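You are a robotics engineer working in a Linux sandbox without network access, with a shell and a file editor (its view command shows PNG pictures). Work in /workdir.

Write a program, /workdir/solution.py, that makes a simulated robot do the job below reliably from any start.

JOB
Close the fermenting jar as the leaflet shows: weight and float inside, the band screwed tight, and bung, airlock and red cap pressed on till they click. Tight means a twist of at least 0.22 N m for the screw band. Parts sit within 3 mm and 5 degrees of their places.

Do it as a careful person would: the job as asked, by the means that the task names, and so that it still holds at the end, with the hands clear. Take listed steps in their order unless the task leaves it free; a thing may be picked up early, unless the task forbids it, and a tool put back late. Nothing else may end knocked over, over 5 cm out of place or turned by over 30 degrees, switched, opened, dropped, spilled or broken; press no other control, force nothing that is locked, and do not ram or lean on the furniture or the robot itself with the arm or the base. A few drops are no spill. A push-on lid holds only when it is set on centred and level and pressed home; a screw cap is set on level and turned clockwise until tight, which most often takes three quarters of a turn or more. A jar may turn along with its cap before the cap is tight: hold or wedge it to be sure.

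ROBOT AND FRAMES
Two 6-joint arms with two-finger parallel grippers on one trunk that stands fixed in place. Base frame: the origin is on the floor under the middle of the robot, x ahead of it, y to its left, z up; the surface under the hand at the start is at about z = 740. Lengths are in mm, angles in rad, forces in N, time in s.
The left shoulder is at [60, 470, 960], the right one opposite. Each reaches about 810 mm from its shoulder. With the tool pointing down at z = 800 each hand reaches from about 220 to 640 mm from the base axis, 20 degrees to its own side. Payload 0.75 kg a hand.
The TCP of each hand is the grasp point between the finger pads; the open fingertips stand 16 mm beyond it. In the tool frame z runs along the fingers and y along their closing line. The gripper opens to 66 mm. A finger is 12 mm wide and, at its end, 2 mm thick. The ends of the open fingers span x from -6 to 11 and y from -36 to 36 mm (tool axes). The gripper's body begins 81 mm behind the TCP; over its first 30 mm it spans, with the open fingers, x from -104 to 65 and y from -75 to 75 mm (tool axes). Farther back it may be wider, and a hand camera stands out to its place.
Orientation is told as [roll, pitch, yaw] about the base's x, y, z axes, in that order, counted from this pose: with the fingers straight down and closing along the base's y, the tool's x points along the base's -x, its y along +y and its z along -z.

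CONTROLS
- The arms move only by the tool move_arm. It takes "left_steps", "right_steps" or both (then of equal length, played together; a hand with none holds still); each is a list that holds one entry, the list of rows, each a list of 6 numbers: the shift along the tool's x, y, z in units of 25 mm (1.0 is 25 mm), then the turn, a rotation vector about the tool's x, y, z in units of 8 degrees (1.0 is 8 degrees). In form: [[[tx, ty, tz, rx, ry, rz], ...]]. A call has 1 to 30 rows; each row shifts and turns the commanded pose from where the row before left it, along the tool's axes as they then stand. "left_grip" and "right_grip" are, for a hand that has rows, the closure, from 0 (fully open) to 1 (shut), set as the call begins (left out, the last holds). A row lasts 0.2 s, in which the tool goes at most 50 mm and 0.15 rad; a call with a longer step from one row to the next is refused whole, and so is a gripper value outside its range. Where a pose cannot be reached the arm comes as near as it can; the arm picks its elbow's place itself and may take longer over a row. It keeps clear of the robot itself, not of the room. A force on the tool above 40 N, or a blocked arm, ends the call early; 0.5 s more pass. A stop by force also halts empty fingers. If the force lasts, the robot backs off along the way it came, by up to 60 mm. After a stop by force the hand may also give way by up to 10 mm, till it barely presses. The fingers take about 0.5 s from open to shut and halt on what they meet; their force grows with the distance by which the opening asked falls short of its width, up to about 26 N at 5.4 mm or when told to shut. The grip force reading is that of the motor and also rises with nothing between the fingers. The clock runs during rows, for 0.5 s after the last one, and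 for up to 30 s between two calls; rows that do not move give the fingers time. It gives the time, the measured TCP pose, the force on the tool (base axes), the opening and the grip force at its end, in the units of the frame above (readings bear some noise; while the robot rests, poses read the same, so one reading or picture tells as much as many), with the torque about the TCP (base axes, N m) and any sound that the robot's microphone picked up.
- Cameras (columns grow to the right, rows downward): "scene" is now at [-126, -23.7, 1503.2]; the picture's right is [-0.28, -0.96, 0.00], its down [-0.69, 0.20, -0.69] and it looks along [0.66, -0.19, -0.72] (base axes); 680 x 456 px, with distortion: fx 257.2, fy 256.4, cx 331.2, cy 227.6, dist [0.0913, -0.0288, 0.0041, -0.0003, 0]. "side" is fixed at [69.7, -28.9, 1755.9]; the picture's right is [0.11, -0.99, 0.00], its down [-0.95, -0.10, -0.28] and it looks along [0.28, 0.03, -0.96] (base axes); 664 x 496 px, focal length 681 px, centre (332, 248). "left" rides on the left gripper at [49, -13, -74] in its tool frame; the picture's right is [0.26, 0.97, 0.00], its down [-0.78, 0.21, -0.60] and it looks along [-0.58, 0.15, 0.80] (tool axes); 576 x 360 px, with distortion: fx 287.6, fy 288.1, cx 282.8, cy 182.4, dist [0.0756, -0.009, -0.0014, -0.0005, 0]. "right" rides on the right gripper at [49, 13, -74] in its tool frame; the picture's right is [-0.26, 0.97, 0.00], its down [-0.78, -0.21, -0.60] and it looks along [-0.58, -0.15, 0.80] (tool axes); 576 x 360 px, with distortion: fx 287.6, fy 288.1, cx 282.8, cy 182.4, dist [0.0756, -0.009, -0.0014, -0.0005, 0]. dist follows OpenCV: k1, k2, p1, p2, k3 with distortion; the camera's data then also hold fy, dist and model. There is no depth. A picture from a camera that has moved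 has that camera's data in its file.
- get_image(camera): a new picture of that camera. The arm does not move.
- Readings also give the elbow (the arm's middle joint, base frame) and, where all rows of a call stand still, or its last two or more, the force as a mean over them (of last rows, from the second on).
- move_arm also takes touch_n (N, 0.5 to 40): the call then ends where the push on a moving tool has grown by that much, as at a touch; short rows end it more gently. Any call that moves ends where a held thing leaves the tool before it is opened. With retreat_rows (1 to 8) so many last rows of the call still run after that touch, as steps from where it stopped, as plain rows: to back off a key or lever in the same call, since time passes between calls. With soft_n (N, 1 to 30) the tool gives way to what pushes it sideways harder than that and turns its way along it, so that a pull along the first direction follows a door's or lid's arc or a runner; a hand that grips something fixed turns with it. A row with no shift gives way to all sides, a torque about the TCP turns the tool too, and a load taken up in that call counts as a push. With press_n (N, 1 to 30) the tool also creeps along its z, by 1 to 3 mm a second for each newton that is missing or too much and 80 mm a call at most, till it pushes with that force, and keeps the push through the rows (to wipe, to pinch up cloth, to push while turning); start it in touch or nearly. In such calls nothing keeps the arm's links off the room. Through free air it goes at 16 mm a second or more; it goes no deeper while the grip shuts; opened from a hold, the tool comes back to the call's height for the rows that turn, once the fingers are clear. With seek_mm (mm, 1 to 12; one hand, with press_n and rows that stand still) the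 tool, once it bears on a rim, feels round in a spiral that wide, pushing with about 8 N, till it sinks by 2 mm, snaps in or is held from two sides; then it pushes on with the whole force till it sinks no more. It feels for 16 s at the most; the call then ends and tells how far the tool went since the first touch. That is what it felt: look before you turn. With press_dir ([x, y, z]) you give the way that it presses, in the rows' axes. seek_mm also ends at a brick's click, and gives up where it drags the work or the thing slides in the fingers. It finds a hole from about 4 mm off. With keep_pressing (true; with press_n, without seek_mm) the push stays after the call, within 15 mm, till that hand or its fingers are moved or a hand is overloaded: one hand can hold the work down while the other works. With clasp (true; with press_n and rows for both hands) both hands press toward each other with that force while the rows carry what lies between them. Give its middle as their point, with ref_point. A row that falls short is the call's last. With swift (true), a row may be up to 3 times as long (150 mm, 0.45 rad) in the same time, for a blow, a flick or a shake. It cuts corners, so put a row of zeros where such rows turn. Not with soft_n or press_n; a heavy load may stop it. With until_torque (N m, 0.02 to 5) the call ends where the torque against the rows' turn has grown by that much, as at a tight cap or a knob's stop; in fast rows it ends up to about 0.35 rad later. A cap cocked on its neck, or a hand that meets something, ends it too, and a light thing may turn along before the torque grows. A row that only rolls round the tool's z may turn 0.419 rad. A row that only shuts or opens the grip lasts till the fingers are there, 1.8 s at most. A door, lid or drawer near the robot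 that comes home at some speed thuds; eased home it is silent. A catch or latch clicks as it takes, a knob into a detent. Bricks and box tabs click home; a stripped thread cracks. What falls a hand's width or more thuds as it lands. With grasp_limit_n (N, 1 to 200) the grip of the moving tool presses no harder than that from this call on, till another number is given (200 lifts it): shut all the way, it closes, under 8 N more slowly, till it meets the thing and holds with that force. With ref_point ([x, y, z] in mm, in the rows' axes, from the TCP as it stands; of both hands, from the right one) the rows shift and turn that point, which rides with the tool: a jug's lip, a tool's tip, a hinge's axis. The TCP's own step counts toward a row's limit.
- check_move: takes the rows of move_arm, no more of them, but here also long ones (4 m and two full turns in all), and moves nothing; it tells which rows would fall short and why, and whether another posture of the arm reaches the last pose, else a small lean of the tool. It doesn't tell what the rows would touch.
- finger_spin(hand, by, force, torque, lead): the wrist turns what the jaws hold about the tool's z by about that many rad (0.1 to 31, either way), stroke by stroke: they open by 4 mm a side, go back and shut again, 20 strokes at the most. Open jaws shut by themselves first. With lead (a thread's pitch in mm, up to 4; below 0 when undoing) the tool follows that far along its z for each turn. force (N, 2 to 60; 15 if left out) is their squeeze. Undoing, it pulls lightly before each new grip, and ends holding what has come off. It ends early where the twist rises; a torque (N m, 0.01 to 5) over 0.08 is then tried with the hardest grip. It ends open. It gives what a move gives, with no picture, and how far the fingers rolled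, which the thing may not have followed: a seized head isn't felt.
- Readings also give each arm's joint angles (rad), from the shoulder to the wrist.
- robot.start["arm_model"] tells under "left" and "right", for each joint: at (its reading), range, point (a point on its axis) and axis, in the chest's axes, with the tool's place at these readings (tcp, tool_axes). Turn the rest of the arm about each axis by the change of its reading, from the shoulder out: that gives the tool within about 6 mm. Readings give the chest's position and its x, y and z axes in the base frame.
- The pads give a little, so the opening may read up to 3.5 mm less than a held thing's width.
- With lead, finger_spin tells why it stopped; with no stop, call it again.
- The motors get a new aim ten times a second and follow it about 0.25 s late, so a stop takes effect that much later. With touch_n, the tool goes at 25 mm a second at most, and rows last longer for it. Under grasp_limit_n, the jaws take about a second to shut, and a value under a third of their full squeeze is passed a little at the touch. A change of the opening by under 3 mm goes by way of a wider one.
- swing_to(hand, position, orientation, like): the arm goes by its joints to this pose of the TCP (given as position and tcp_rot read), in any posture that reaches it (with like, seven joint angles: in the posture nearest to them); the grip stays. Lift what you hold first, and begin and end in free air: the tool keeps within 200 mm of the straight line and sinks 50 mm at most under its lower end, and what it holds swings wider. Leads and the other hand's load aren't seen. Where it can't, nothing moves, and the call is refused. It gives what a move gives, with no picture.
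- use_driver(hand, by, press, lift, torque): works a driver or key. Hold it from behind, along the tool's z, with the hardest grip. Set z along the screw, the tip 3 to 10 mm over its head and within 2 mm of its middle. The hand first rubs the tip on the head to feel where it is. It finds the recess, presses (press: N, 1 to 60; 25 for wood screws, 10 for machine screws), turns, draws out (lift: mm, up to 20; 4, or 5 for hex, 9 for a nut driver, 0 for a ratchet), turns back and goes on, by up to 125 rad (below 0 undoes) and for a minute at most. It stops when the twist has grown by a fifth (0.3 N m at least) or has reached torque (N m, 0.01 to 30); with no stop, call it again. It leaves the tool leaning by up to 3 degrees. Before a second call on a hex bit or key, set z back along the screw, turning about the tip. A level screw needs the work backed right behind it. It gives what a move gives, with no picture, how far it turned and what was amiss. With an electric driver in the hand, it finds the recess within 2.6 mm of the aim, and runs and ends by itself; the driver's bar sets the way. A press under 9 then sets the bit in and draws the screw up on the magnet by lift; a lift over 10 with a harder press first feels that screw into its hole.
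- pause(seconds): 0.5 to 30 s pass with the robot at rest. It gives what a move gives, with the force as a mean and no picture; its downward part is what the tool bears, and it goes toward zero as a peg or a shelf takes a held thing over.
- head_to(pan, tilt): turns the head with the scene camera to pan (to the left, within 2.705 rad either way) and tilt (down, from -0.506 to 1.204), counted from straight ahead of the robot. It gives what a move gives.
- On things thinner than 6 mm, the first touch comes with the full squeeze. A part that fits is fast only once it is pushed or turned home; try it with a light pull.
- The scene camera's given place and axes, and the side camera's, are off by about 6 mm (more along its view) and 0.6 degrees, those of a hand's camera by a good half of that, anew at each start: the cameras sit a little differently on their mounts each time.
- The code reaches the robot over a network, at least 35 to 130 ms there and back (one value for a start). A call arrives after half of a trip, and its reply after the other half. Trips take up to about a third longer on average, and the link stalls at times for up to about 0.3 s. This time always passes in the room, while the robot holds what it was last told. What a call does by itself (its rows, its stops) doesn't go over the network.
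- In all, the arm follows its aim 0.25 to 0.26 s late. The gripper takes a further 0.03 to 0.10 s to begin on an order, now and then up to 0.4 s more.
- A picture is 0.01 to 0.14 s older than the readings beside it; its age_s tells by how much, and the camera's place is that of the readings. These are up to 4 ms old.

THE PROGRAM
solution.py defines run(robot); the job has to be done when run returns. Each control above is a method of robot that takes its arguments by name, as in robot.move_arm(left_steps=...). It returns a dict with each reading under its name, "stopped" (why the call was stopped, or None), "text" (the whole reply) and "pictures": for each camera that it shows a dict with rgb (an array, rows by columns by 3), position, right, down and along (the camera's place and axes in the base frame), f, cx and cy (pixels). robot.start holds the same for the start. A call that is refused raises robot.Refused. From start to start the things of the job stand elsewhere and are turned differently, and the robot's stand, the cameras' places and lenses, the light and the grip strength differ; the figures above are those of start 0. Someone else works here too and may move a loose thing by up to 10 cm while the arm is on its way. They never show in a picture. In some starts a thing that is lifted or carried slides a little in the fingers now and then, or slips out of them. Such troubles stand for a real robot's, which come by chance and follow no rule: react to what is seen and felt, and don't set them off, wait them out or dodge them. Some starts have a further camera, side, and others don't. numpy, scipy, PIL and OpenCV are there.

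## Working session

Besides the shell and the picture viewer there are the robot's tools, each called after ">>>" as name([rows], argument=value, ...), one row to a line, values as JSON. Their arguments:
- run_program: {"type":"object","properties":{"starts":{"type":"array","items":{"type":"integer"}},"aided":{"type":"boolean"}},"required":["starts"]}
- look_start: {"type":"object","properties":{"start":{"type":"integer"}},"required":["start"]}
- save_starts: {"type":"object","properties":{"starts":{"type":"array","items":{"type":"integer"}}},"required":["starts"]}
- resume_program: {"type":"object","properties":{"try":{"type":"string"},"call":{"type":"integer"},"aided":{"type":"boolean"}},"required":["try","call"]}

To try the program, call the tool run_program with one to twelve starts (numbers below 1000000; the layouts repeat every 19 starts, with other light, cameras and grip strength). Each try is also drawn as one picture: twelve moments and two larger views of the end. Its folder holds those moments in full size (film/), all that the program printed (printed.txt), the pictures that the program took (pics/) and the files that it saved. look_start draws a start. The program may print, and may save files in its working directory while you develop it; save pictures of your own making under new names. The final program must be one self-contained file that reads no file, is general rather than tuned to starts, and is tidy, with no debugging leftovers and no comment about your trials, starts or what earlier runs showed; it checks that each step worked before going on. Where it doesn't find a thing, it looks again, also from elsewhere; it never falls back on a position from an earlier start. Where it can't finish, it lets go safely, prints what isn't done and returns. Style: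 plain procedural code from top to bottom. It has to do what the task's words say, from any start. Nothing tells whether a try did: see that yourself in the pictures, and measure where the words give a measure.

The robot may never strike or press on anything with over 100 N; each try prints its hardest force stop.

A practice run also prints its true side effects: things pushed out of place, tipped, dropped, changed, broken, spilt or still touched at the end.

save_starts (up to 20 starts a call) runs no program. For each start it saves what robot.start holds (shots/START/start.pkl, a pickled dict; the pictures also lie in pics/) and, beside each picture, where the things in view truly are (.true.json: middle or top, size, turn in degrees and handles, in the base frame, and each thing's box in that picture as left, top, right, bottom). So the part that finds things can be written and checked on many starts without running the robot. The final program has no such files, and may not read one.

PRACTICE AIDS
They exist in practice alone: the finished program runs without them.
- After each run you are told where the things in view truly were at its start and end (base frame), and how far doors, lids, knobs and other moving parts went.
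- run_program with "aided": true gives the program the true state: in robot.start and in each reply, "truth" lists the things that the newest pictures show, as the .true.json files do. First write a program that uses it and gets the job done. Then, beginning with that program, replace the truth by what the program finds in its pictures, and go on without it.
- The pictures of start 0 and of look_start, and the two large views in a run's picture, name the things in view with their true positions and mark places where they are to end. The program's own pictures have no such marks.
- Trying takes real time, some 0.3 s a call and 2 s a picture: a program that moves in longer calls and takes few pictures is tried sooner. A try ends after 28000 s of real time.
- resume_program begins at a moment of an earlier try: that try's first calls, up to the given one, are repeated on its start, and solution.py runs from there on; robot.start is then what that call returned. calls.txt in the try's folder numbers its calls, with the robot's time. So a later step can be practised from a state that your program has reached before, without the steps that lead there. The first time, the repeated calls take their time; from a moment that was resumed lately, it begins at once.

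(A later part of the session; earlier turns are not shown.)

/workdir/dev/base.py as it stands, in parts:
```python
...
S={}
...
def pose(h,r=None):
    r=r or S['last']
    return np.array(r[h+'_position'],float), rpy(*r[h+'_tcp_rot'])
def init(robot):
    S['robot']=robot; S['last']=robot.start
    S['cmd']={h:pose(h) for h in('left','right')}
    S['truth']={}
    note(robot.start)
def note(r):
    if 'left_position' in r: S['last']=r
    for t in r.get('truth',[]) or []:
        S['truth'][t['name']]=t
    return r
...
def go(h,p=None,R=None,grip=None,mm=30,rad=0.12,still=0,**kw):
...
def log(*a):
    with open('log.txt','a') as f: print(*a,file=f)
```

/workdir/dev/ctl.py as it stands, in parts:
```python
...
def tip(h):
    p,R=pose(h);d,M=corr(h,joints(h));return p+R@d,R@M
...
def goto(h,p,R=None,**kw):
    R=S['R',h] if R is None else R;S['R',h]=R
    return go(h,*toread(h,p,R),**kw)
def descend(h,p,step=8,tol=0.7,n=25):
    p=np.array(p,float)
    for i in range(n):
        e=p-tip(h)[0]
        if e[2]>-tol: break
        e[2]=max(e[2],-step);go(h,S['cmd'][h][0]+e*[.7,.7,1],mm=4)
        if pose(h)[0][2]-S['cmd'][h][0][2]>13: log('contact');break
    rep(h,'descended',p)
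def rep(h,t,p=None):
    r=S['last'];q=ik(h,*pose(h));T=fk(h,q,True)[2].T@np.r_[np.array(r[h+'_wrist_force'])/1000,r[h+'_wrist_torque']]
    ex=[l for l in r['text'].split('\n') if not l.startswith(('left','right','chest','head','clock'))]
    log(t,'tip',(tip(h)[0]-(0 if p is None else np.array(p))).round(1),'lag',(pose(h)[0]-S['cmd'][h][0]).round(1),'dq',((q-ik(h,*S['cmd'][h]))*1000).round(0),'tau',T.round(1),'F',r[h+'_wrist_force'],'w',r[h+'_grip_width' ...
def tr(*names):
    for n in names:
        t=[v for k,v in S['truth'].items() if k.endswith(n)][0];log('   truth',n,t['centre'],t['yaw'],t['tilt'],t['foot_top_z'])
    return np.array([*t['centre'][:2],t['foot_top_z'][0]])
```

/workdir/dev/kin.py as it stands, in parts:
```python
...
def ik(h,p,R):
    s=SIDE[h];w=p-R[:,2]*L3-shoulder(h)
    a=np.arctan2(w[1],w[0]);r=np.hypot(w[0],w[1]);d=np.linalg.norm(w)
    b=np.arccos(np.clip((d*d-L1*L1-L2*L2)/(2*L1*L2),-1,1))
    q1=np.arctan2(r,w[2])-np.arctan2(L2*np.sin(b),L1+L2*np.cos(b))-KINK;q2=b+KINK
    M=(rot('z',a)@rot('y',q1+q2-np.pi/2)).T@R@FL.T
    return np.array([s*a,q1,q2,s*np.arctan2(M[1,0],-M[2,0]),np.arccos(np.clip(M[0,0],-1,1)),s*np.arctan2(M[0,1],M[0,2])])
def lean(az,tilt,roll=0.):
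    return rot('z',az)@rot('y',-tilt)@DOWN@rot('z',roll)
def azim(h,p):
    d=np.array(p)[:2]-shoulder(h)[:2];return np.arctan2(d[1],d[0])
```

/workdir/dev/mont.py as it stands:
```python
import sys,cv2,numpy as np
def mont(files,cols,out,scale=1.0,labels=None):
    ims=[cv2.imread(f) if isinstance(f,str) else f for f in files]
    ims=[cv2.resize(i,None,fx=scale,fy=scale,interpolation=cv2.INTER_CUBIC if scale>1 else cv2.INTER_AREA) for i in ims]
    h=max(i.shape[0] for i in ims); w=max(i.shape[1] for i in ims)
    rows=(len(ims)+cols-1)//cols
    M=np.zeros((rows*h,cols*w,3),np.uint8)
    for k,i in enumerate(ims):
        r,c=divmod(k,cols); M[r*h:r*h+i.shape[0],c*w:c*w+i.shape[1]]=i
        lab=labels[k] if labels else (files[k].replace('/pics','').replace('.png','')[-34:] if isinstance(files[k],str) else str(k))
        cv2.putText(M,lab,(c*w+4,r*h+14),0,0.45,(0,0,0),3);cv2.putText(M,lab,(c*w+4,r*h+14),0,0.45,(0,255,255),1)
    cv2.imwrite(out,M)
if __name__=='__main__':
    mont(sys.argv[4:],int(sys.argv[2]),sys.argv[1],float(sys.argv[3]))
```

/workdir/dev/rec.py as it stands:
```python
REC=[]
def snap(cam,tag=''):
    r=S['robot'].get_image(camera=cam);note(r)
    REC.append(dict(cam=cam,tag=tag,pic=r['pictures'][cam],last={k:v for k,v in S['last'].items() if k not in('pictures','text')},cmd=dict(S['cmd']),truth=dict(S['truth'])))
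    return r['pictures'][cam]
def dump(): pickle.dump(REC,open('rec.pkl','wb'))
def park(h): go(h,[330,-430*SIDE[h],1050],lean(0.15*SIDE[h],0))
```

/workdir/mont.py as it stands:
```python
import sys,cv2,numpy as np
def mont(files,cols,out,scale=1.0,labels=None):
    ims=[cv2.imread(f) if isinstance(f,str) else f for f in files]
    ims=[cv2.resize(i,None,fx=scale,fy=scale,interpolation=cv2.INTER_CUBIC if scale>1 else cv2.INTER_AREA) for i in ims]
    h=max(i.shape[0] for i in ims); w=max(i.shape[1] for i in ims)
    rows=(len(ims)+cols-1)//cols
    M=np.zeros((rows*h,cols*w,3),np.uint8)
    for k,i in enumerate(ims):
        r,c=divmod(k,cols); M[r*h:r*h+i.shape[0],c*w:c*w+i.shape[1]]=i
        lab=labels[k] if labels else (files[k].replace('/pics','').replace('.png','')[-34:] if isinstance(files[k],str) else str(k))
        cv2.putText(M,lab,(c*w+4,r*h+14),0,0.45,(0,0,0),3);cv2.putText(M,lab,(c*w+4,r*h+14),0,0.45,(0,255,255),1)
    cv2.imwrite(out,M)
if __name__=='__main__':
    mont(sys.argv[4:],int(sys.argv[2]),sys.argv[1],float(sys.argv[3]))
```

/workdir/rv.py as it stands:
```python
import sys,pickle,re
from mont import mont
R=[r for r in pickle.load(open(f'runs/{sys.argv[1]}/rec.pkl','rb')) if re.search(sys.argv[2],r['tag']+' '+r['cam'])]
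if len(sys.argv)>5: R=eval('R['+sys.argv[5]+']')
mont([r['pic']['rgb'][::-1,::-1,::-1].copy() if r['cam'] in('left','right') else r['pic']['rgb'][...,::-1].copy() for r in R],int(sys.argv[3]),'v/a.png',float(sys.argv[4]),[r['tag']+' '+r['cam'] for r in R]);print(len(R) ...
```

```bash
cd /workdir && python3 rv.py 008_start0 'band (pre|at|grip|lift)' 2 1.3; cat runs/008_start0/log.txt | tail -40 | cut -c1-260
```

```text
4
  low tip [334.8 106.3 881.5] lag [4.2 0.1 3.4] dq [ -6.   1. -12.  -1.   4.  -4.] tau [ 0.3 -1.8 -0.8  0.1  0.1  0. ] F [-0.7, -0.5, 3.4] w 22.4 26.2
  low tip [336.  106.7 878.9] lag [5.3 0.5 3.8] dq [ -6.   2. -14.  -3.   3.  -4.] tau [-0.3 -2.8 -2.5 -0.1 -1.   0.1] F [2.5, 4.4, 4.4] w 22.4 25.9
  low tip [336.3 107.5 878.9] lag [5.6 1.3 6.7] dq [ -6.  -0. -18.  -3.   4.  -4.] tau [-0.3 -4.3 -3.3 -0.2 -1.1 -0. ] F [2.3, 3.9, 6.8] w 22.4 25.5
  low tip [336.9 108.7 879. ] lag [6.  2.4 9.7] dq [ -7.  -3. -21.  -1.   3.  -9.] tau [-0.3 -5.  -3.1 -0.1 -0.8  0. ] F [0.6, 0.0, 7.7] w 22.4 25.6
  low tip [336.8 108.6 879.1] lag [ 5.9  2.3 12.7] dq [ -6.  -6. -25.  -4.  10.  -5.] tau [ 0.1 -6.4 -4.1 -0.  -1.   0. ] F [0.9, 2.2, 10.3] w 22.4 26.3
contact
   truth jar [335.0, 108.0, 808.0] -3.0 1 [740.0, 876.0]
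   truth lid [336.0, 109.0, 878.0] -83.0 1 [869.0, 888.0]
open tip [337.2 109.4 879.5] lag [0.7 1.  3.5] dq [  1.  -0. -10.  -5.   6.   1.] tau [-0.2 -0.3 -0.3 -0.1 -0.3 -0. ] F [0.6, 0.5, 0.2] w 34.4 0.1
   truth jar [335.0, 107.0, 807.0] -3.0 0 [740.0, 875.0]
   truth lid [335.0, 107.0, 878.0] -83.0 0 [869.0, 887.0]
   truth band [365.0, -110.0, 767.0] -90.0 0 [758.0, 776.0]
descended tip [-0.3 -0.3 -1. ] lag [4.9 1.  3.8] dq [-6. -4. -7. -6. -2.  6.] tau [-0.  -2.1 -1.4  0.1 -0.3  0.1] F [0.6, 0.7, 4.6] w 66.0 0.1
descended tip [-0.8 -1.2 -0.1] lag [ 3.5 -1.   2.7] dq [-8. -5. -3.  6.  2. -7.] tau [-1.  -1.4  0.5  0.   0.6  0.1] F [-1.0, -4.2, 5.0] w 66.0 0.1
grip tip [-1.6 -1.   4.6] lag [ 2.7 -0.8  1.4] dq [-6. -2. -2.  6. -0. -7.] tau [ 0.5 -0.1  2.1 -0.   1.  -0.1] F [-5.1, -4.7, 2.8] w 0.0 20.6
   truth band [329.0, -29.0, 767.0] -88.0 0 [758.0, 776.0]
   truth band [329.0, -29.0, 767.0] -88.0 0 [758.0, 776.0]
lift tip [ 363.6 -113.6  792.9] lag [ -1.3  -3.1 -10.9] dq [-3. 23.  3.  4. -6. -5.] tau [ 0.6  3.4  1.8 -0.   0.3 -0.1] F [-0.5, 1.1, -8.0] w 0.0 20.3
   truth jar [335.0, 107.0, 807.0] -3.0 0 [740.0, 875.0]
descended tip [ 0.7  0.2 -0.6] lag [ 4.5 -0.7  0.9] dq [ -6.   9. -20.  -4.  14.  -3.] tau [ 0.1 -2.5 -2.5  0.1 -1.1  0. ] F [2.3, 5.2, 4.0] w 0.0 20.2
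   truth band [329.0, -29.0, 767.0] -88.0 0 [758.0, 776.0]
descended tip [ -5.3 -97.5   0.1] lag [  -5.4 -194.     4.5] dq [-89. -93.  74.  30.  16. -89.] tau [ 0.  -0.7  0.   0.   0.7 -0. ] F [-2.0, -4.6, 1.2] w 0.0 20.2
   truth band [329.0, -29.0, 767.0] -88.0 0 [758.0, 776.0]
contact
descended tip [  -6.9 -135.4    5.2] lag [ -15.3 -383.5   14.9] dq [-138. -122.   51.   49.   64. -147.] tau [-0.7 -1.4 -0.5 -0.2  0.3  0. ] F [0.4, -1.9, 2.4] w 0.0 20.5
   truth band [329.0, -29.0, 767.0] -88.0 0 [758.0, 776.0]
  low tip [335.5 146.  878.2] lag [ -15.3 -383.5    3.9] dq [-138. -112.   66.   50.   51. -147.] tau [-0.1  1.5  0.4  0.1 -0.7 -0. ] F [2.7, 5.7, -2.5] w 0.0 20.7
  low tip [335.3 145.8 873.3] lag [ -15.5 -383.6    2. ] dq [-138. -132.  117.   49.   23. -145.] tau [ 0.6  0.8 -0.1  0.3 -0.7  0. ] F [1.3, 5.0, -1.6] w 0.0 20.3
  low tip [335.3 145.8 869.6] lag [ -15.6 -383.6    1.4] dq [-138. -147.  152.   49.    3. -143.] tau [ 0.2 -0.5 -2.2  0.1 -3.1 -0. ] F [7.3, 17.4, -0.9] w 0.0 20.0
  low tip [335.4 146.7 868.3] lag [ -15.6 -382.8    3. ] dq [-137. -160.  179.   48.  -17. -140.] tau [ 0.6 -1.9 -3.4  0.2 -3.7  0. ] F [7.5, 19.4, 0.8] w 0.0 19.9
  low tip [335.5 146.9 868. ] lag [ -15.6 -382.6    5.7] dq [-137. -176.  208.   47.  -34. -139.] tau [-0.  -3.  -4.1 -0.1 -3.9  0. ] F [8.8, 20.1, 2.4] w 0.0 20.8
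  low tip [335.6 147.7 867. ] lag [ -15.5 -381.9    7.7] dq [-137. -179.  211.   50.  -38. -141.] tau [ 0.3 -3.5 -4.2 -0.1 -3.7 -0. ] F [7.7, 18.7, 3.3] w 0.0 19.6
  low tip [335.6 147.8 867.1] lag [ -15.5 -381.8   10.8] dq [-137. -181.  208.   50.  -33. -142.] tau [ 0.6 -1.2 -1.   0.1 -0.5 -0.1] F [0.5, 3.5, 1.7] w 0.0 20.7
  low tip [335.8 148.8 865.9] lag [ -15.4 -380.8   12.6] dq [-137. -191.  227.   49.  -50. -142.] tau [ 0.5 -4.4 -4.9 -0.1 -3.9 -0. ] F [7.7, 19.5, 4.6] w 0.0 20.4
contact
   truth jar [335.0, 107.0, 807.0] -3.0 0 [740.0, 875.0]
   truth band [329.0, -29.0, 767.0] -88.0 0 [758.0, 776.0]
open tip [ 318.6 -228.5  877.5] lag [ -15.8 -379.8   12.1] dq [ -515. -1159.  1901.   407.  -694.  -806.] tau [ 0.5 -0.3 -0.1  0.   0.3 -0.1] F [-1.0, 0.7, 1.7] w 66.0 0.0
   truth jar [373.0, 22.0, 793.0] -29.0 72 [727.0, 858.0]
   truth band [321.0, -96.0, 767.0] -94.0 0 [758.0, 776.0]
```

View /workdir/v/a.png

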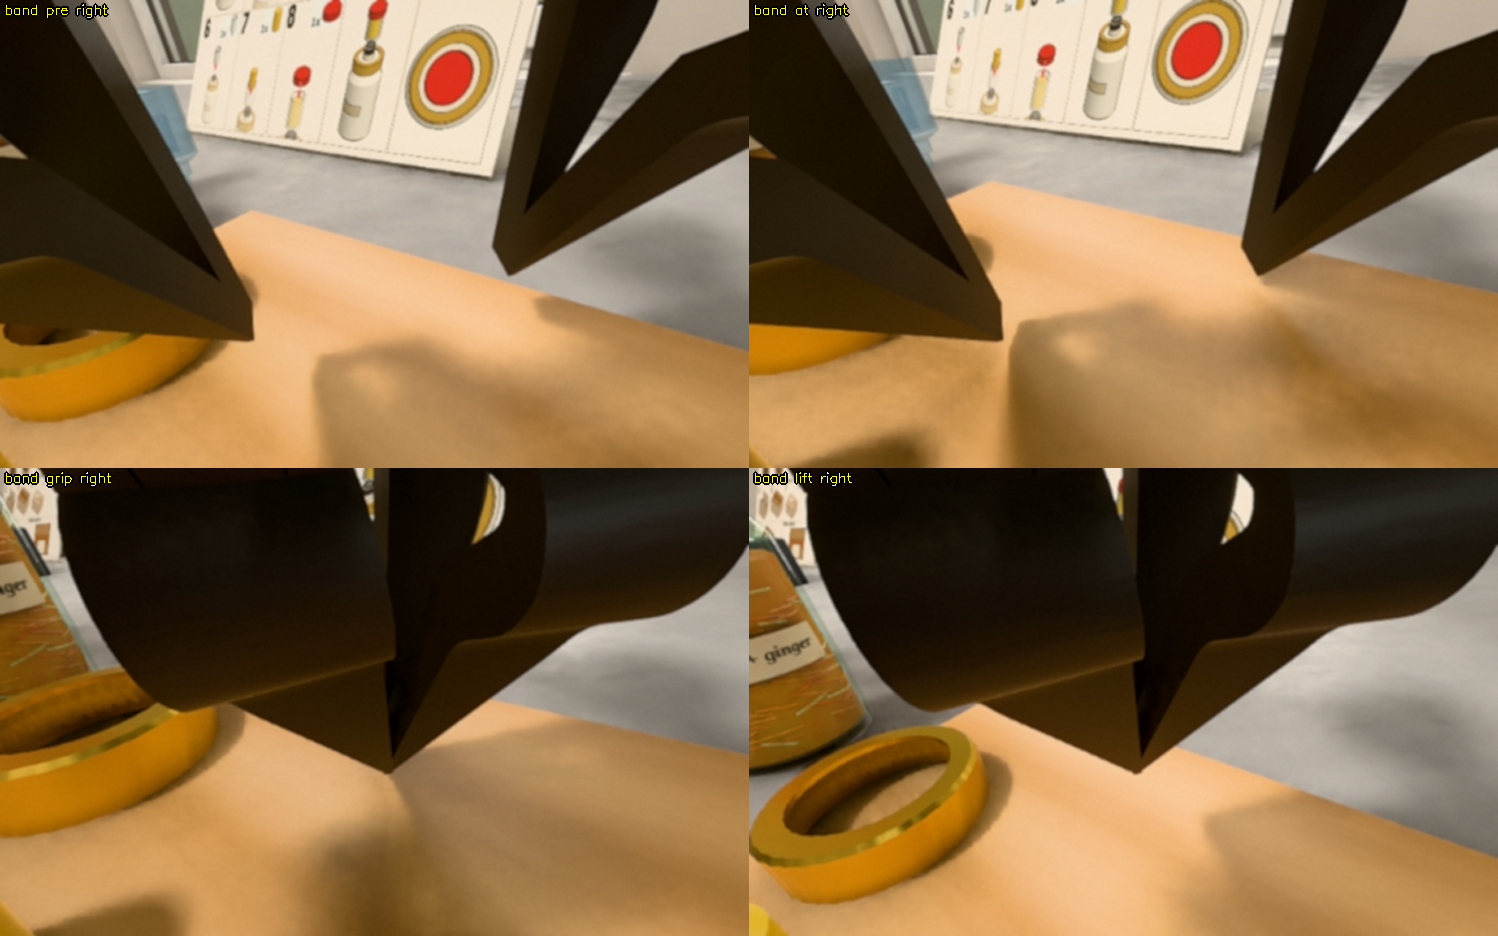

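View /workdir/start0/pics/000_scene.png

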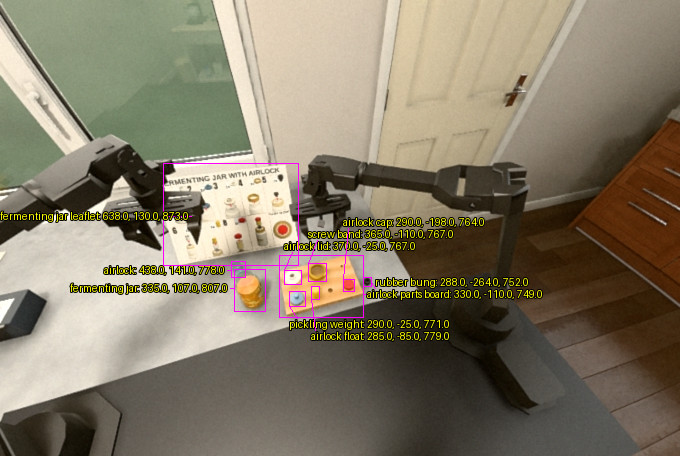

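```bash
cd /workdir
cat > dev/e7.py <<'E'
def lower(h,z,step=3,n=25,lim=11):
    for i in range(n):
        e=z-tip(h)[0][2]
        if e>-0.5: break
        go(h,S['cmd'][h][0]+[0,0,max(e,-step)],mm=2);rep(h,'  low')
        if pose(h)[0][2]-S['cmd'][h][0][2]>lim: log('contact');break
def pick(h,n,zt,w,tilt,top):
    for k in range(3):
        p=tr(n);R=lean(azim(h,p),tilt)
        goto(h,[*p[:2],max(tip(h)[0][2],900)],R,grip=1-w/66);goto(h,p+[0,0,top+20]);descend(h,p+[0,0,top+5]);snap(h,n+' pre');snap('scene')
        if np.linalg.norm(tr(n)-p)<2: break
        goto(h,[*p[:2],900])
    descend(h,p+[0,0,zt],step=5);snap(h,n+' at');tr(n)
    go(h,grip=1.,still=4);rep(h,'grip',p);snap(h,n+' grip');tr(n)
    goto(h,p+[0,0,zt+40],mm=10);snap(h,n+' lift');tr(n);rep(h,'lift')
    assert S['last'][h+'_grip_width']>3
def place(h,o,n,ref,zt,entry,seat,tilt,w,lim=11):
    j=tr(ref);j[2]=0;p=tip(h)[0];z=entry+zt+30
    goto(h,[*p[:2],z]);goto(h,j+[0,0,z],lean(azim(h,j),tilt));aim=j.copy()
    for g in (15,8,3):
        descend(h,aim+[0,0,entry+zt+g]);snap(o,n+' obs');snap(h,n+' own');b=tr(n);aim[:2]=(tip(h)[0]+j-b)[:2]
        assert np.linalg.norm((j-b)[:2])<10
    lower(h,seat+zt,lim=lim);snap(o,n+' in');tr('jar',n)
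    go(h,pose(h)[0]-[0,0,3]);go(h,grip=1-w/66,still=3);rep(h,'open');go(h,S['cmd'][h][0]+[0,0,70],mm=8);snap(o,n+' done');snap(h,n+' done');tr('jar',n)
def run(robot):
  try:
    init(robot)
    park('left');park('right');j=tr('jar');a=azim('left',j)
    goto('left',j+[-150*np.cos(a),-150*np.sin(a),150],lean(a,0.3))
    h='right';t=0.42
    pick(h,'weight',14,30,t,26);place(h,'left','weight','jar',14,875,840,t,20)
    pick(h,'lid',12,40,t,18);place(h,'left','lid','jar',12,875,869,t,34)
    pick(h,'band',6,66,t,18);place(h,'left','band','jar',6,878,858,t,66,8)
  finally:
    dump()
E
cat dev/base.py dev/kin.py dev/rec.py dev/ctl.py dev/e7.py > solution.py
```

```text
(no output)
```

>>> run_program(starts=[0], aided=true)

```text
start 0: the program ran to its end; ended at 125 s after 139 calls; force stops 0; side effects: none; picture: runs/009_start0/film.png
truly, at the start (base frame, mm): fermenting jar middle [335.0, 107.0, 807.0], turned -3.0 degrees; pickling weight middle [290.0, -25.0, 771.0], turned -90.0 degrees; airlock lid middle [370.0, -25.0, 767.0], turned -90.0 degrees; airlock float middle [285.0, -85.0, 779.0], turned -90.0 degrees; screw band middle [365.0, -110.0, 767.0], turned -90.0 degrees; rubber bung middle [288.0, -264.0, 752.0], turned 42.0 degrees; airlock middle [438.0, 141.0, 778.0], turned -114.0 degrees; airlock cap middle [290.0, -198.0, 764.0], turned -90.0 degrees; airlock parts board middle [330.0, -110.0, 749.0], turned -90.0 degrees; fermenting jar leaflet middle [638.0, 130.0, 873.0], turned -93.0 degrees
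truly, at the end (base frame, mm): fermenting jar middle [335.0, 107.0, 807.0], turned -3.0 degrees; pickling weight middle [337.0, 110.0, 852.0], turned -88.0 degrees; airlock lid middle [335.0, 107.0, 878.0], turned -93.0 degrees; airlock float middle [285.0, -85.0, 779.0], turned -90.0 degrees; screw band middle [335.0, 107.0, 876.0], turned -76.0 degrees; rubber bung middle [288.0, -264.0, 752.0], turned 42.0 degrees; airlock middle [438.0, 141.0, 778.0], turned -114.0 degrees; airlock cap middle [290.0, -198.0, 764.0], turned -90.0 degrees; airlock parts board middle [330.0, -110.0, 749.0], turned -90.0 degrees; fermenting jar leaflet middle [638.0, 130.0, 873.0], turned -93.0 degrees
```

```bash
cd /workdir && python3 rv.py 009_start0 'band (at|grip|obs|in|done)' 3 1.0; cat runs/009_start0/log.txt | tail -38 | cut -c1-260; tail -3 runs/009_start0/calls.txt | cut -c1-200
```

```text
8
  low tip [335.6 106.7 886.5] lag [2.9 2.1 0.3] dq [ -1.  15. -28.  -7.  14.   0.] tau [ 0.3 -1.7 -2.2  0.  -1.2 -0. ] F [2.5, 6.5, 2.4] w 21.2 26.6
  low tip [335.7 106.9 885. ] lag [3.  2.3 1.8] dq [ -1.  13. -30.  -7.  15.   0.] tau [ 0.5 -1.9 -2.2  0.1 -1.1  0. ] F [1.8, 6.0, 2.9] w 21.2 26.2
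  low tip [336.1 107.3 884.2] lag [3.3 2.6 4. ] dq [ -1.  10. -30.  -7.  14.  -1.] tau [ 0.1 -3.  -2.4  0.  -0.8 -0. ] F [1.3, 3.3, 4.8] w 21.2 26.3
  low tip [335.6 106.8 880.4] lag [2.8 2.2 3.2] dq [ -1.   7. -23.  -7.   9.  -0.] tau [-0.1 -2.1 -1.8 -0.1 -0.6 -0. ] F [1.5, 2.9, 3.3] w 21.2 26.3
   truth jar [335.0, 107.0, 807.0] -3.0 0 [740.0, 875.0]
   truth lid [335.0, 108.0, 880.0] -93.0 0 [870.0, 889.0]
open tip [336.9 107.3 879. ] lag [1.3 0.6 1.6] dq [  2.   4. -13. -13.   9.   4.] tau [ 0.2 -0.8 -1.2  0.1 -0.7  0. ] F [1.4, 3.5, 1.0] w 34.2 0.1
   truth jar [335.0, 107.0, 807.0] -3.0 0 [740.0, 875.0]
   truth lid [335.0, 106.0, 878.0] -94.0 0 [869.0, 887.0]
   truth band [365.0, -110.0, 767.0] -90.0 0 [758.0, 776.0]
descended tip [ 0.2  0.1 -0.5] lag [6.5 2.8 5.4] dq [ -7.  -2. -18.   2.   8.  -3.] tau [-0.3 -1.8 -1.5  0.  -0.4  0.1] F [1.5, 0.9, 3.7] w 66.0 0.1
   truth band [365.0, -110.0, 767.0] -90.0 0 [758.0, 776.0]
descended tip [-0.2 -0.4 -0.4] lag [6.2 2.7 5.3] dq [ -6.  -3. -15.  -5.   6.   3.] tau [ 0.  -2.  -1.5  0.  -0.4  0. ] F [0.9, 1.3, 4.4] w 66.0 0.0
   truth band [365.0, -110.0, 767.0] -90.0 0 [758.0, 776.0]
grip tip [-0.5 -0.3  5.1] lag [5.9 2.8 4.8] dq [ -7.  -2. -15.  14.   5. -18.] tau [-0.2 -2.3 -0.3 -0.1  0.  -0.1] F [-1.8, -2.8, 6.0] w 62.2 25.8
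   truth band [365.0, -110.0, 767.0] -90.0 0 [758.0, 776.0]
   truth band [364.0, -112.0, 798.0] -90.0 1 [789.0, 808.0]
lift tip [ 364.3 -112.4  794.2] lag [-0.5 -1.9 -9.6] dq [-3. 23. -5.  6.  3. -7.] tau [ 0.3  3.4  2.2 -0.   0.5 -0.1] F [-0.8, 0.0, -7.7] w 62.2 25.7
   truth jar [335.0, 107.0, 807.0] -3.0 0 [740.0, 875.0]
descended tip [ 0.8 -0.  -1.8] lag [ 5.9  0.5 -0.3] dq [ -7.  15. -28.  -2.  13.  -9.] tau [-0.4 -2.2 -2.9 -0.1 -1.6  0. ] F [4.4, 8.0, 3.3] w 62.2 26.3
   truth band [335.0, 107.0, 903.0] -75.0 0 [894.0, 912.0]
descended tip [-0.8  0.2 -0.4] lag [4.4 1.  0.7] dq [ -5.  13. -26.  -4.  13.  -6.] tau [-0.  -2.2 -2.5 -0.  -1.2 -0. ] F [2.9, 6.1, 3.4] w 62.2 25.8
   truth band [334.0, 107.0, 897.0] -75.0 0 [888.0, 906.0]
descended tip [-0.9  0.7 -0.1] lag [2.5 2.2 4.3] dq [ -1.   6. -23.  -5.  10.  -1.] tau [ 0.5 -2.6 -2.1  0.1 -0.7  0. ] F [0.8, 3.5, 4.1] w 62.2 25.8
   truth band [334.0, 108.0, 892.0] -75.0 1 [883.0, 902.0]
  low tip [335.9 107.8 885.1] lag [3.2 2.2 5.5] dq [ -2.   5. -24.  -3.  10.  -4.] tau [-0.1 -2.5 -1.7 -0.  -0.3 -0. ] F [0.7, 1.2, 4.2] w 62.2 25.7
  low tip [336.1 108.1 881.8] lag [3.4 2.5 5.2] dq [ -2.   8. -30.  -3.  15.  -4.] tau [ 0.4 -2.4 -2.1  0.  -0.8  0. ] F [1.1, 3.8, 3.8] w 62.2 26.4
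  low tip [336.  107.6 878.4] lag [3.3 2.  4.8] dq [ -3.   6. -24.  -3.  11.  -4.] tau [-0.  -2.3 -1.8 -0.1 -0.5  0. ] F [1.1, 2.4, 3.8] w 62.2 25.5
  low tip [336.4 107.6 875.8] lag [3.6 2.1 5.2] dq [ -3.   6. -27.  -2.  13.  -5.] tau [ 0.1 -3.  -2.  -0.  -0.4 -0. ] F [0.5, 1.5, 4.9] w 62.2 25.6
  low tip [336.5 107.6 872.8] lag [3.7 2.1 5.2] dq [ -3.   6. -27.  -2.  13.  -5.] tau [ 0.3 -3.  -1.9  0.  -0.4  0. ] F [0.1, 1.4, 4.9] w 62.2 25.8
  low tip [336.5 108.  870.5] lag [3.7 2.5 5.9] dq [ -3.   5. -27.  -2.  12.  -6.] tau [ 0.3 -4.5 -3.1  0.1 -0.8  0. ] F [0.8, 2.7, 7.3] w 62.2 26.2
  low tip [337.1 108.9 870.8] lag [4.2 3.3 9.2] dq [ -3.   3. -32.  -2.  15.  -6.] tau [ 0.2 -4.5 -2.3  0.  -0.1  0. ] F [-0.7, -0.8, 7.8] w 62.2 25.9
contact
   truth jar [336.0, 108.0, 808.0] -3.0 1 [740.0, 876.0]
   truth band [336.0, 109.0, 876.0] -76.0 1 [867.0, 886.0]
open tip [337.6 110.3 871.2] lag [0.7 1.5 3.4] dq [  1.   5. -21.  -2.  15.  -2.] tau [-0.5  2.   3.2 -0.2  2.  -0. ] F [-4.0, -10.6, -2.3] w 66.0 0.1
   truth jar [335.0, 107.0, 807.0] -3.0 0 [740.0, 875.0]
   truth band [335.0, 107.0, 876.0] -76.0 0 [867.0, 885.0]
137 124.6 s move_arm
138 124.6 s get_image
139 124.7 s get_image
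```

View /workdir/v/a.png

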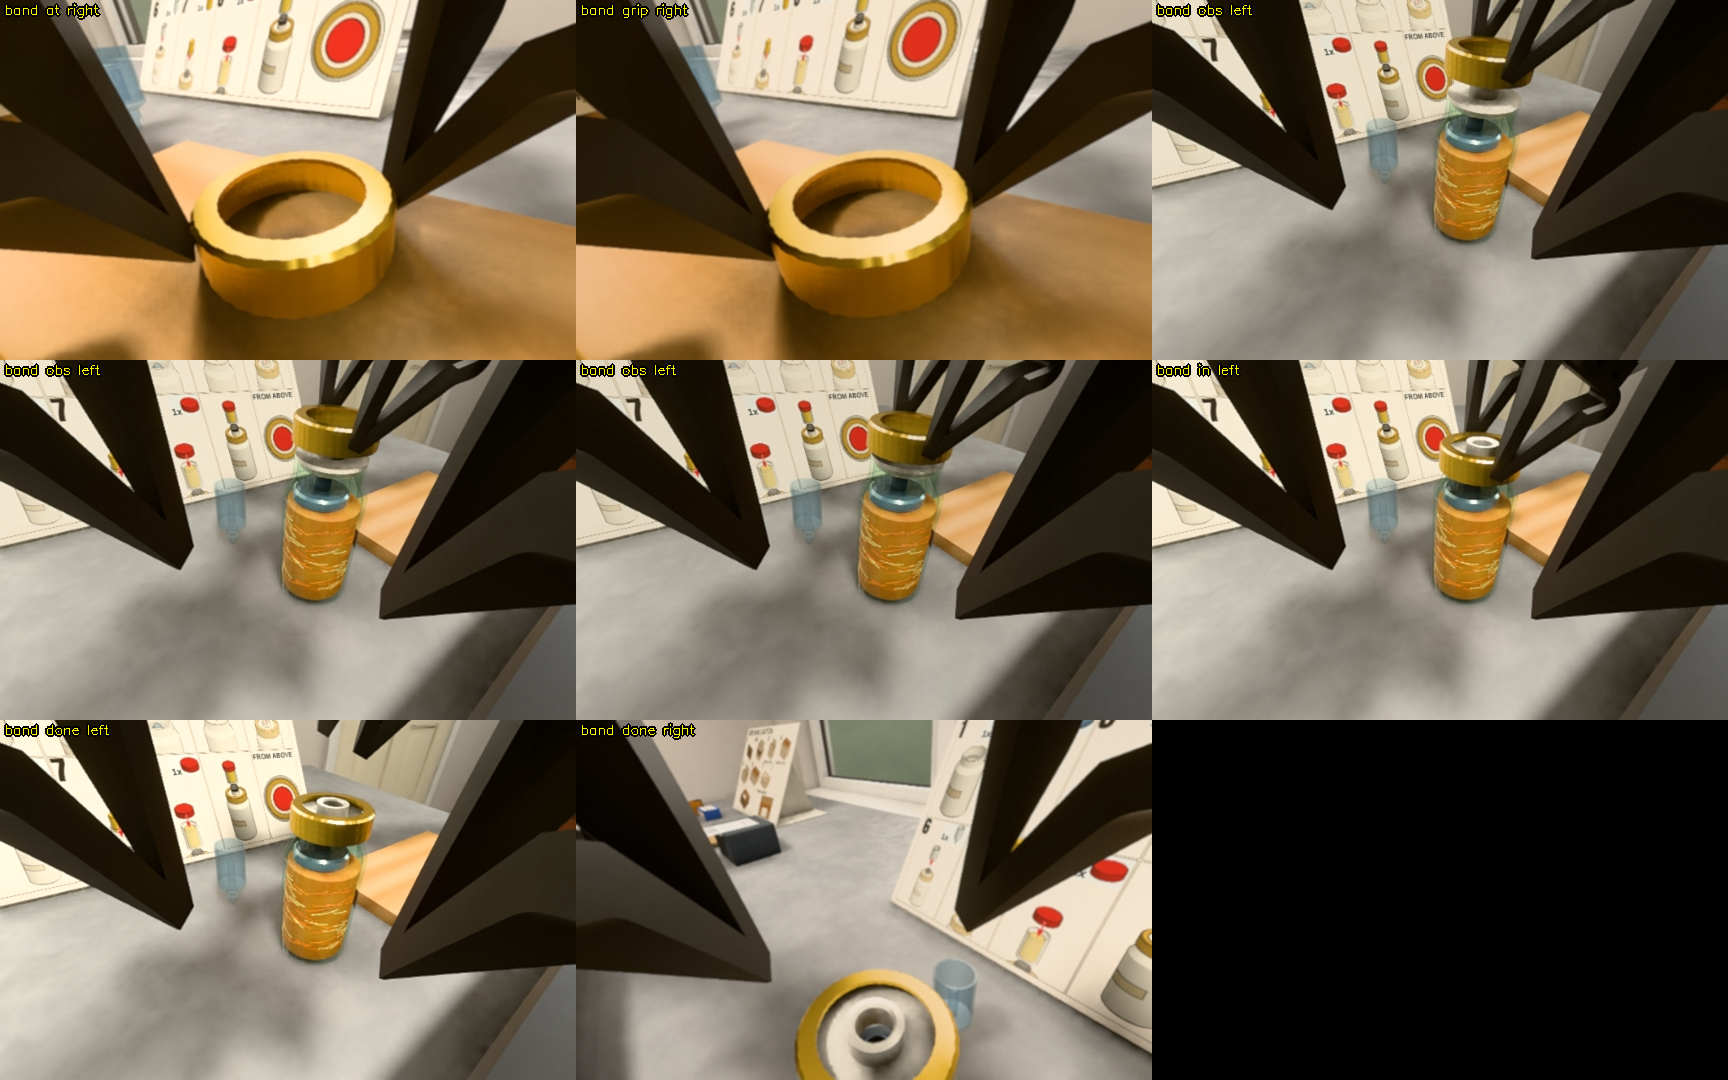

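```bash
cd /workdir && cat > dev/e8.py <<'E'
def run(robot):
  try:
    init(robot)
    h='left'
    go('right',pose('right')[0]+[-60,-150,-30]);snap('scene');j=tr('jar');a=azim(h,j)
    R=lean(a,0,-2.9)
    log(ik(h,j+[0,0,200],R))
    off=R@[4.6,0,0]
    goto(h,tip(h)[0]+[0,0,60],lean(a,0.2));goto(h,j+[0,0,200]+off,lean(a,0,-1.5));goto(h,j+[0,0,175]+off,R)
    descend(h,j+off+[0,0,150]);snap('right','pre');snap(h,'pre');descend(h,j+off+[0,0,131],step=5);snap('right','at');snap(h,'at')
    go(h,grip=1.,still=3);rep(h,'grip');snap('right','grip');tr('jar','band');log(S['last']['text'])
    for i in range(14):
        r=note(robot.move_arm(left_steps=[[[0,0,0,0,0,np.degrees(0.1)/8]]*4],press_n=8,until_torque=0.5));rep(h,'turn',j);log(r['left_wrist_torque'],r['left_joint angles']);snap('right','turn');tr('jar','band','lid')
        if r['stopped']: break
  finally:
    dump()
E
cat dev/base.py dev/kin.py dev/rec.py dev/ctl.py dev/e8.py > solution.py
```

```text
(no output)
```

>>> resume_program(try="009_start0", call=139, aided=true)

```text
start 0: the program ran to its end; ended at 164 s after 47 calls; force stops 0; side effects: fj band is still touched; picture: runs/010_start0/film.png
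truly, at the start (base frame, mm): fermenting jar middle [335.0, 107.0, 807.0], turned -3.0 degrees; pickling weight middle [290.0, -25.0, 771.0], turned -90.0 degrees; airlock lid middle [370.0, -25.0, 767.0], turned -90.0 degrees; airlock float middle [285.0, -85.0, 779.0], turned -90.0 degrees; screw band middle [365.0, -110.0, 767.0], turned -90.0 degrees; rubber bung middle [288.0, -264.0, 752.0], turned 42.0 degrees; airlock middle [438.0, 141.0, 778.0], turned -114.0 degrees; airlock cap middle [290.0, -198.0, 764.0], turned -90.0 degrees; airlock parts board middle [330.0, -110.0, 749.0], turned -90.0 degrees; fermenting jar leaflet middle [638.0, 130.0, 873.0], turned -93.0 degrees
truly, at the end (base frame, mm): fermenting jar middle [338.0, 104.0, 807.0], turned -12.0 degrees; pickling weight middle [340.0, 107.0, 852.0], turned -97.0 degrees; airlock lid middle [337.0, 104.0, 878.0], turned -102.0 degrees; airlock float middle [285.0, -85.0, 779.0], turned -90.0 degrees; screw band middle [338.0, 104.0, 873.0], turned -37.0 degrees; rubber bung middle [288.0, -264.0, 752.0], turned 42.0 degrees; airlock middle [438.0, 141.0, 778.0], turned -114.0 degrees; airlock cap middle [290.0, -198.0, 764.0], turned -90.0 degrees; airlock parts board middle [330.0, -110.0, 749.0], turned -90.0 degrees; fermenting jar leaflet middle [638.0, 130.0, 873.0], turned -93.0 degrees
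```

```bash
cd /workdir && python3 rv.py 010_start0 '.' 3 1.0 0:18:2; cat runs/010_start0/log.txt | cut -c1-330
```

```text
9
   truth jar [335.0, 107.0, 807.0] -3.0 0 [740.0, 875.0]
[ 0.92  0.38  1.46 -0.    1.31  2.9 ]
descended tip [-0.5  0.2  0.3] lag [ 3.2 -0.5  4.3] dq [ -3.  -4. -10.  -4.   4.  -2.] tau [ 0.1 -1.6 -1.3 -0.1 -0.  -0. ] F [0.7, -1.4, 3.9] w 66.0 0.0
descended tip [-0.3 -0.2  0.1] lag [ 2.5 -1.4  3.8] dq [-0. -3. -8. -5.  1.  2.] tau [-0.1 -1.9 -1.5 -0.1 -0.1 -0. ] F [1.1, -1.1, 4.4] w 66.0 0.1
grip tip [336.7 102.8 870.5] lag [ 2.8 -1.2  3.2] dq [-3. -1. -9. -1.  2.  2.] tau [ 0.1 -1.7 -0.6  0.3  0.3 -0. ] F [-1.0, 1.1, 3.9] w 61.6 26.0
   truth jar [335.0, 107.0, 808.0] -3.0 0 [740.0, 875.0]
   truth band [334.0, 107.0, 876.0] -76.0 0 [867.0, 885.0]
clock: 143.9
left_position: [334.9, 106.9, 886.1]
left_tcp_rot: [0.028, 0.005, 2.035]
left_wrist_force: [-1.0, 1.1, 3.9]
left_mean force: [-1.1, 1.65, 4.53]
left_wrist_torque: [-0.24, 0.23, -0.02]
left_grip_width: 61.6
left_finger_force: 26.0
left_joint angles: [0.911, 0.436, 0.0, 1.55, 0.031, 1.155, 2.932]
left_elbow: [171.0, 327.0, 1206.9]
right_position: [274.1, -39.6, 914.7]
right_tcp_rot: [-0.038, -0.417, 1.131]
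right_wrist_force: [2.0, 5.2, -2.3]
right_mean force: [2.42, 5.59, -1.93]
right_wrist_torque: [-0.07, 0.05, -0.04]
right_grip_width: 66.0
right_finger_force: 0.2
right_joint angles: [1.124, 0.255, 0.0, 1.794, -0.058, 0.675, 0.037]
right_elbow: [118.0, -350.0, 1235.1]
left joints allow a turn about the tool's z of: [5.934, 0.0]
chest position: [-0.0, 0.0, 959.8]
chest axes: [[1.0, 0.0, 0.0], [0.0, 1.0, 0.0], [0.0, 0.0, 1.0]]
head pan, tilt: [-0.284, 0.806]
turn tip [  1.6  -6.2 129.4] lag [ 3.6 -2.8  2.1] dq [  -3.   -2.   -5.    1.  -14. -392.] tau [-0.1 -6.3 -3.6  0.1  0.2  0. ] F [-0.2, 0.5, 14.3] w 61.6 25.6
[0.11, 0.13, 0.02] [0.909, 0.436, 0.0, 1.553, 0.035, 1.14, 2.538]
   truth jar [335.0, 105.0, 808.0] -6.0 0 [740.0, 875.0]
   truth band [335.0, 105.0, 876.0] -99.0 0 [867.0, 885.0]
   truth lid [335.0, 105.0, 878.0] -96.0 0 [869.0, 887.0]
turn tip [ -0.2  -5.7 129.1] lag [ 2.9 -2.5  1.8] dq [  -3.   -2.   -3.    3.  -13. -792.] tau [ 0.4 -5.2 -2.   0.3  0.8  0. ] F [-3.3, 2.8, 12.1] w 61.6 26.4
[-0.04, 0.08, 0.02] [0.911, 0.436, 0.0, 1.553, 0.035, 1.143, 2.138]
   truth jar [335.0, 105.0, 807.0] -6.0 0 [740.0, 875.0]
   truth band [335.0, 105.0, 876.0] -121.0 0 [866.0, 885.0]
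   truth lid [335.0, 105.0, 878.0] -96.0 0 [869.0, 887.0]
turn tip [ -1.3  -4.9 128.7] lag [ 2.6 -2.3  1.4] dq [   -2.    -2.    -2.     2.   -13. -1187.] tau [-0.5 -5.4 -3.9  0.1 -0.4  0.1] F [2.3, -1.5, 11.6] w 61.6 26.1
[-0.04, 0.21, 0.1] [0.911, 0.436, 0.0, 1.555, 0.035, 1.143, 1.742]
   truth jar [336.0, 105.0, 807.0] -6.0 0 [740.0, 875.0]
   truth band [336.0, 105.0, 875.0] -144.0 0 [866.0, 884.0]
   truth lid [335.0, 105.0, 878.0] -96.0 0 [869.0, 887.0]
turn tip [ -2.1  -3.6 128.6] lag [ 2.4 -1.9  1.3] dq [   -2.    -2.    -2.     1.   -11. -1588.] tau [ 0.1 -4.9 -2.5  0.3  0.5  0.1] F [-1.2, 0.9, 11.5] w 61.6 26.2
[0.11, 0.25, 0.08] [0.911, 0.436, 0.0, 1.555, 0.033, 1.143, 1.342]
   truth jar [336.0, 105.0, 808.0] -7.0 0 [740.0, 875.0]
   truth band [336.0, 105.0, 875.0] -167.0 0 [866.0, 884.0]
   truth lid [336.0, 105.0, 878.0] -97.0 0 [869.0, 887.0]
turn tip [ -1.5  -2.4 128.3] lag [ 3.2 -1.7  1. ] dq [   -3.    -0.    -3.    -1.   -11. -1986.] tau [-0.2 -3.7 -0.3  0.   1.3  0. ] F [-4.0, 5.9, 9.1] w 61.6 26.4
[-0.14, -0.04, 0.03] [0.911, 0.438, 0.0, 1.555, 0.031, 1.143, 0.944]
   truth jar [337.0, 105.0, 807.0] -8.0 0 [740.0, 875.0]
   truth band [337.0, 105.0, 875.0] 170.0 0 [866.0, 884.0]
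   truth lid [336.0, 105.0, 878.0] -98.0 0 [869.0, 887.0]
turn tip [ -0.9  -0.8 127.9] lag [ 3.5 -1.2  0.6] dq [   -3.     0.    -3.    -3.   -11. -2389.] tau [-0.  -3.8 -0.1  0.1  1.4  0.1] F [-5.2, 6.6, 9.1] w 61.6 26.1
[-0.28, -0.11, 0.08] [0.909, 0.438, 0.0, 1.555, 0.03, 1.143, 0.541]
   truth jar [337.0, 105.0, 808.0] -9.0 0 [740.0, 875.0]
   truth band [337.0, 105.0, 875.0] 147.0 0 [865.0, 884.0]
   truth lid [337.0, 105.0, 878.0] -99.0 0 [869.0, 887.0]
turn tip [  0.8   0.4 127.3] lag [ 4.6 -0.8 -0. ] dq [   -4.     1.    -1.    -7.   -15. -2782.] tau [-0.2 -4.6 -1.4  0.1  1.   0.1] F [-2.7, 4.2, 11.1] w 61.6 26.2
[-0.02, 0.09, 0.05] [0.909, 0.44, 0.0, 1.555, 0.026, 1.14, 0.147]
   truth jar [338.0, 104.0, 808.0] -11.0 0 [740.0, 875.0]
   truth band [338.0, 104.0, 874.0] 124.0 0 [865.0, 883.0]
   truth lid [338.0, 104.0, 878.0] -101.0 0 [869.0, 887.0]
turn tip [  2.2   1.3 126.9] lag [ 5.1 -0.4 -0.4] dq [   -5.     1.    -1.    -7.   -16. -3182.] tau [-0.5 -4.3 -2.7  0.1  0.1  0.1] F [1.3, 0.0, 9.9] w 61.6 25.9
[0.04, 0.34, 0.06] [0.908, 0.442, 0.0, 1.555, 0.026, 1.14, -0.251]
   truth jar [338.0, 104.0, 808.0] -11.0 0 [740.0, 875.0]
   truth band [338.0, 104.0, 874.0] 101.0 0 [865.0, 883.0]
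   truth lid [338.0, 104.0, 878.0] -101.0 0 [869.0, 887.0]
turn tip [  3.9   1.4 126.2] lag [ 5.8 -0.5 -1.1] dq [   -7.     4.    -3.    -6.   -17. -3582.] tau [-0.3 -4.9 -2.2  0.2  0.8  0.1] F [-0.8, 1.9, 11.8] w 61.6 25.8
[0.13, 0.43, 0.06] [0.906, 0.442, 0.0, 1.555, 0.026, 1.138, -0.651]
   truth jar [338.0, 104.0, 808.0] -11.0 0 [740.0, 875.0]
   truth band [338.0, 104.0, 874.0] 78.0 0 [865.0, 883.0]
   truth lid [337.0, 104.0, 878.0] -101.0 0 [869.0, 887.0]
turn tip [  5.3   1.1 125.9] lag [ 6.2 -0.5 -1.4] dq [   -8.     4.    -2.    -6.   -20. -3988.] tau [-0.4 -3.9 -1.4  0.1  1.   0.1] F [-0.9, 2.5, 10.0] w 61.6 25.8
[0.26, 0.45, 0.07] [0.906, 0.443, 0.0, 1.555, 0.024, 1.136, -1.058]
   truth jar [338.0, 104.0, 808.0] -11.0 0 [740.0, 875.0]
   truth band [338.0, 104.0, 874.0] 55.0 0 [864.0, 883.0]
   truth lid [337.0, 104.0, 878.0] -101.0 0 [869.0, 887.0]
turn tip [  6.5  -0.1 125.8] lag [ 6.6 -1.1 -1.5] dq [   -7.     5.    -3.    -6.   -21. -4385.] tau [-0.6 -4.6 -3.1 -0.   0.2  0.1] F [2.2, -0.9, 11.0] w 61.6 25.8
[0.42, 0.48, 0.07] [0.906, 0.443, 0.0, 1.555, 0.024, 1.133, -1.454]
   truth jar [338.0, 104.0, 808.0] -11.0 0 [740.0, 875.0]
   truth band [338.0, 104.0, 873.0] 32.0 0 [864.0, 882.0]
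   truth lid [337.0, 104.0, 878.0] -101.0 0 [869.0, 887.0]
turn tip [  7.5  -1.6 125.2] lag [ 7.  -1.6 -2.2] dq [   -7.     5.    -0.    -7.   -29. -4787.] tau [-0.3 -5.4 -4.7 -0.2 -0.9  0. ] F [3.8, -3.8, 11.4] w 61.6 25.9
[0.23, 0.04, 0.01] [0.906, 0.443, 0.0, 1.557, 0.024, 1.126, -1.859]
   truth jar [338.0, 104.0, 807.0] -12.0 0 [740.0, 875.0]
   truth band [338.0, 104.0, 873.0] 9.0 0 [864.0, 882.0]
   truth lid [337.0, 104.0, 878.0] -102.0 0 [869.0, 887.0]
turn tip [  7.6  -3.1 124.8] lag [ 7.  -2.1 -2.6] dq [   -8.     5.     1.    -4.   -33. -5185.] tau [-0.4 -4.4 -1.3  0.1  0.8  0.1] F [-2.6, 4.5, 9.9] w 61.6 26.1
[-0.25, -0.05, 0.11] [0.906, 0.443, 0.0, 1.557, 0.028, 1.122, -2.253]
   truth jar [338.0, 104.0, 807.0] -12.0 0 [740.0, 875.0]
   truth band [338.0, 104.0, 873.0] -14.0 0 [864.0, 882.0]
   truth lid [337.0, 104.0, 878.0] -102.0 0 [869.0, 887.0]
turn tip [  7.2  -4.8 124.6] lag [ 6.9 -2.8 -2.8] dq [   -6.     7.    -2.    -4.   -32. -5585.] tau [-0.5 -4.7 -2.6  0.   0.2  0.1] F [0.5, 1.0, 10.8] w 61.6 25.8
[0.07, 0.22, 0.08] [0.906, 0.445, 0.0, 1.557, 0.03, 1.121, -2.656]
   truth jar [338.0, 104.0, 807.0] -12.0 0 [740.0, 875.0]
   truth band [338.0, 104.0, 873.0] -37.0 0 [864.0, 882.0]
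   truth lid [337.0, 104.0, 878.0] -102.0 0 [869.0, 887.0]
```

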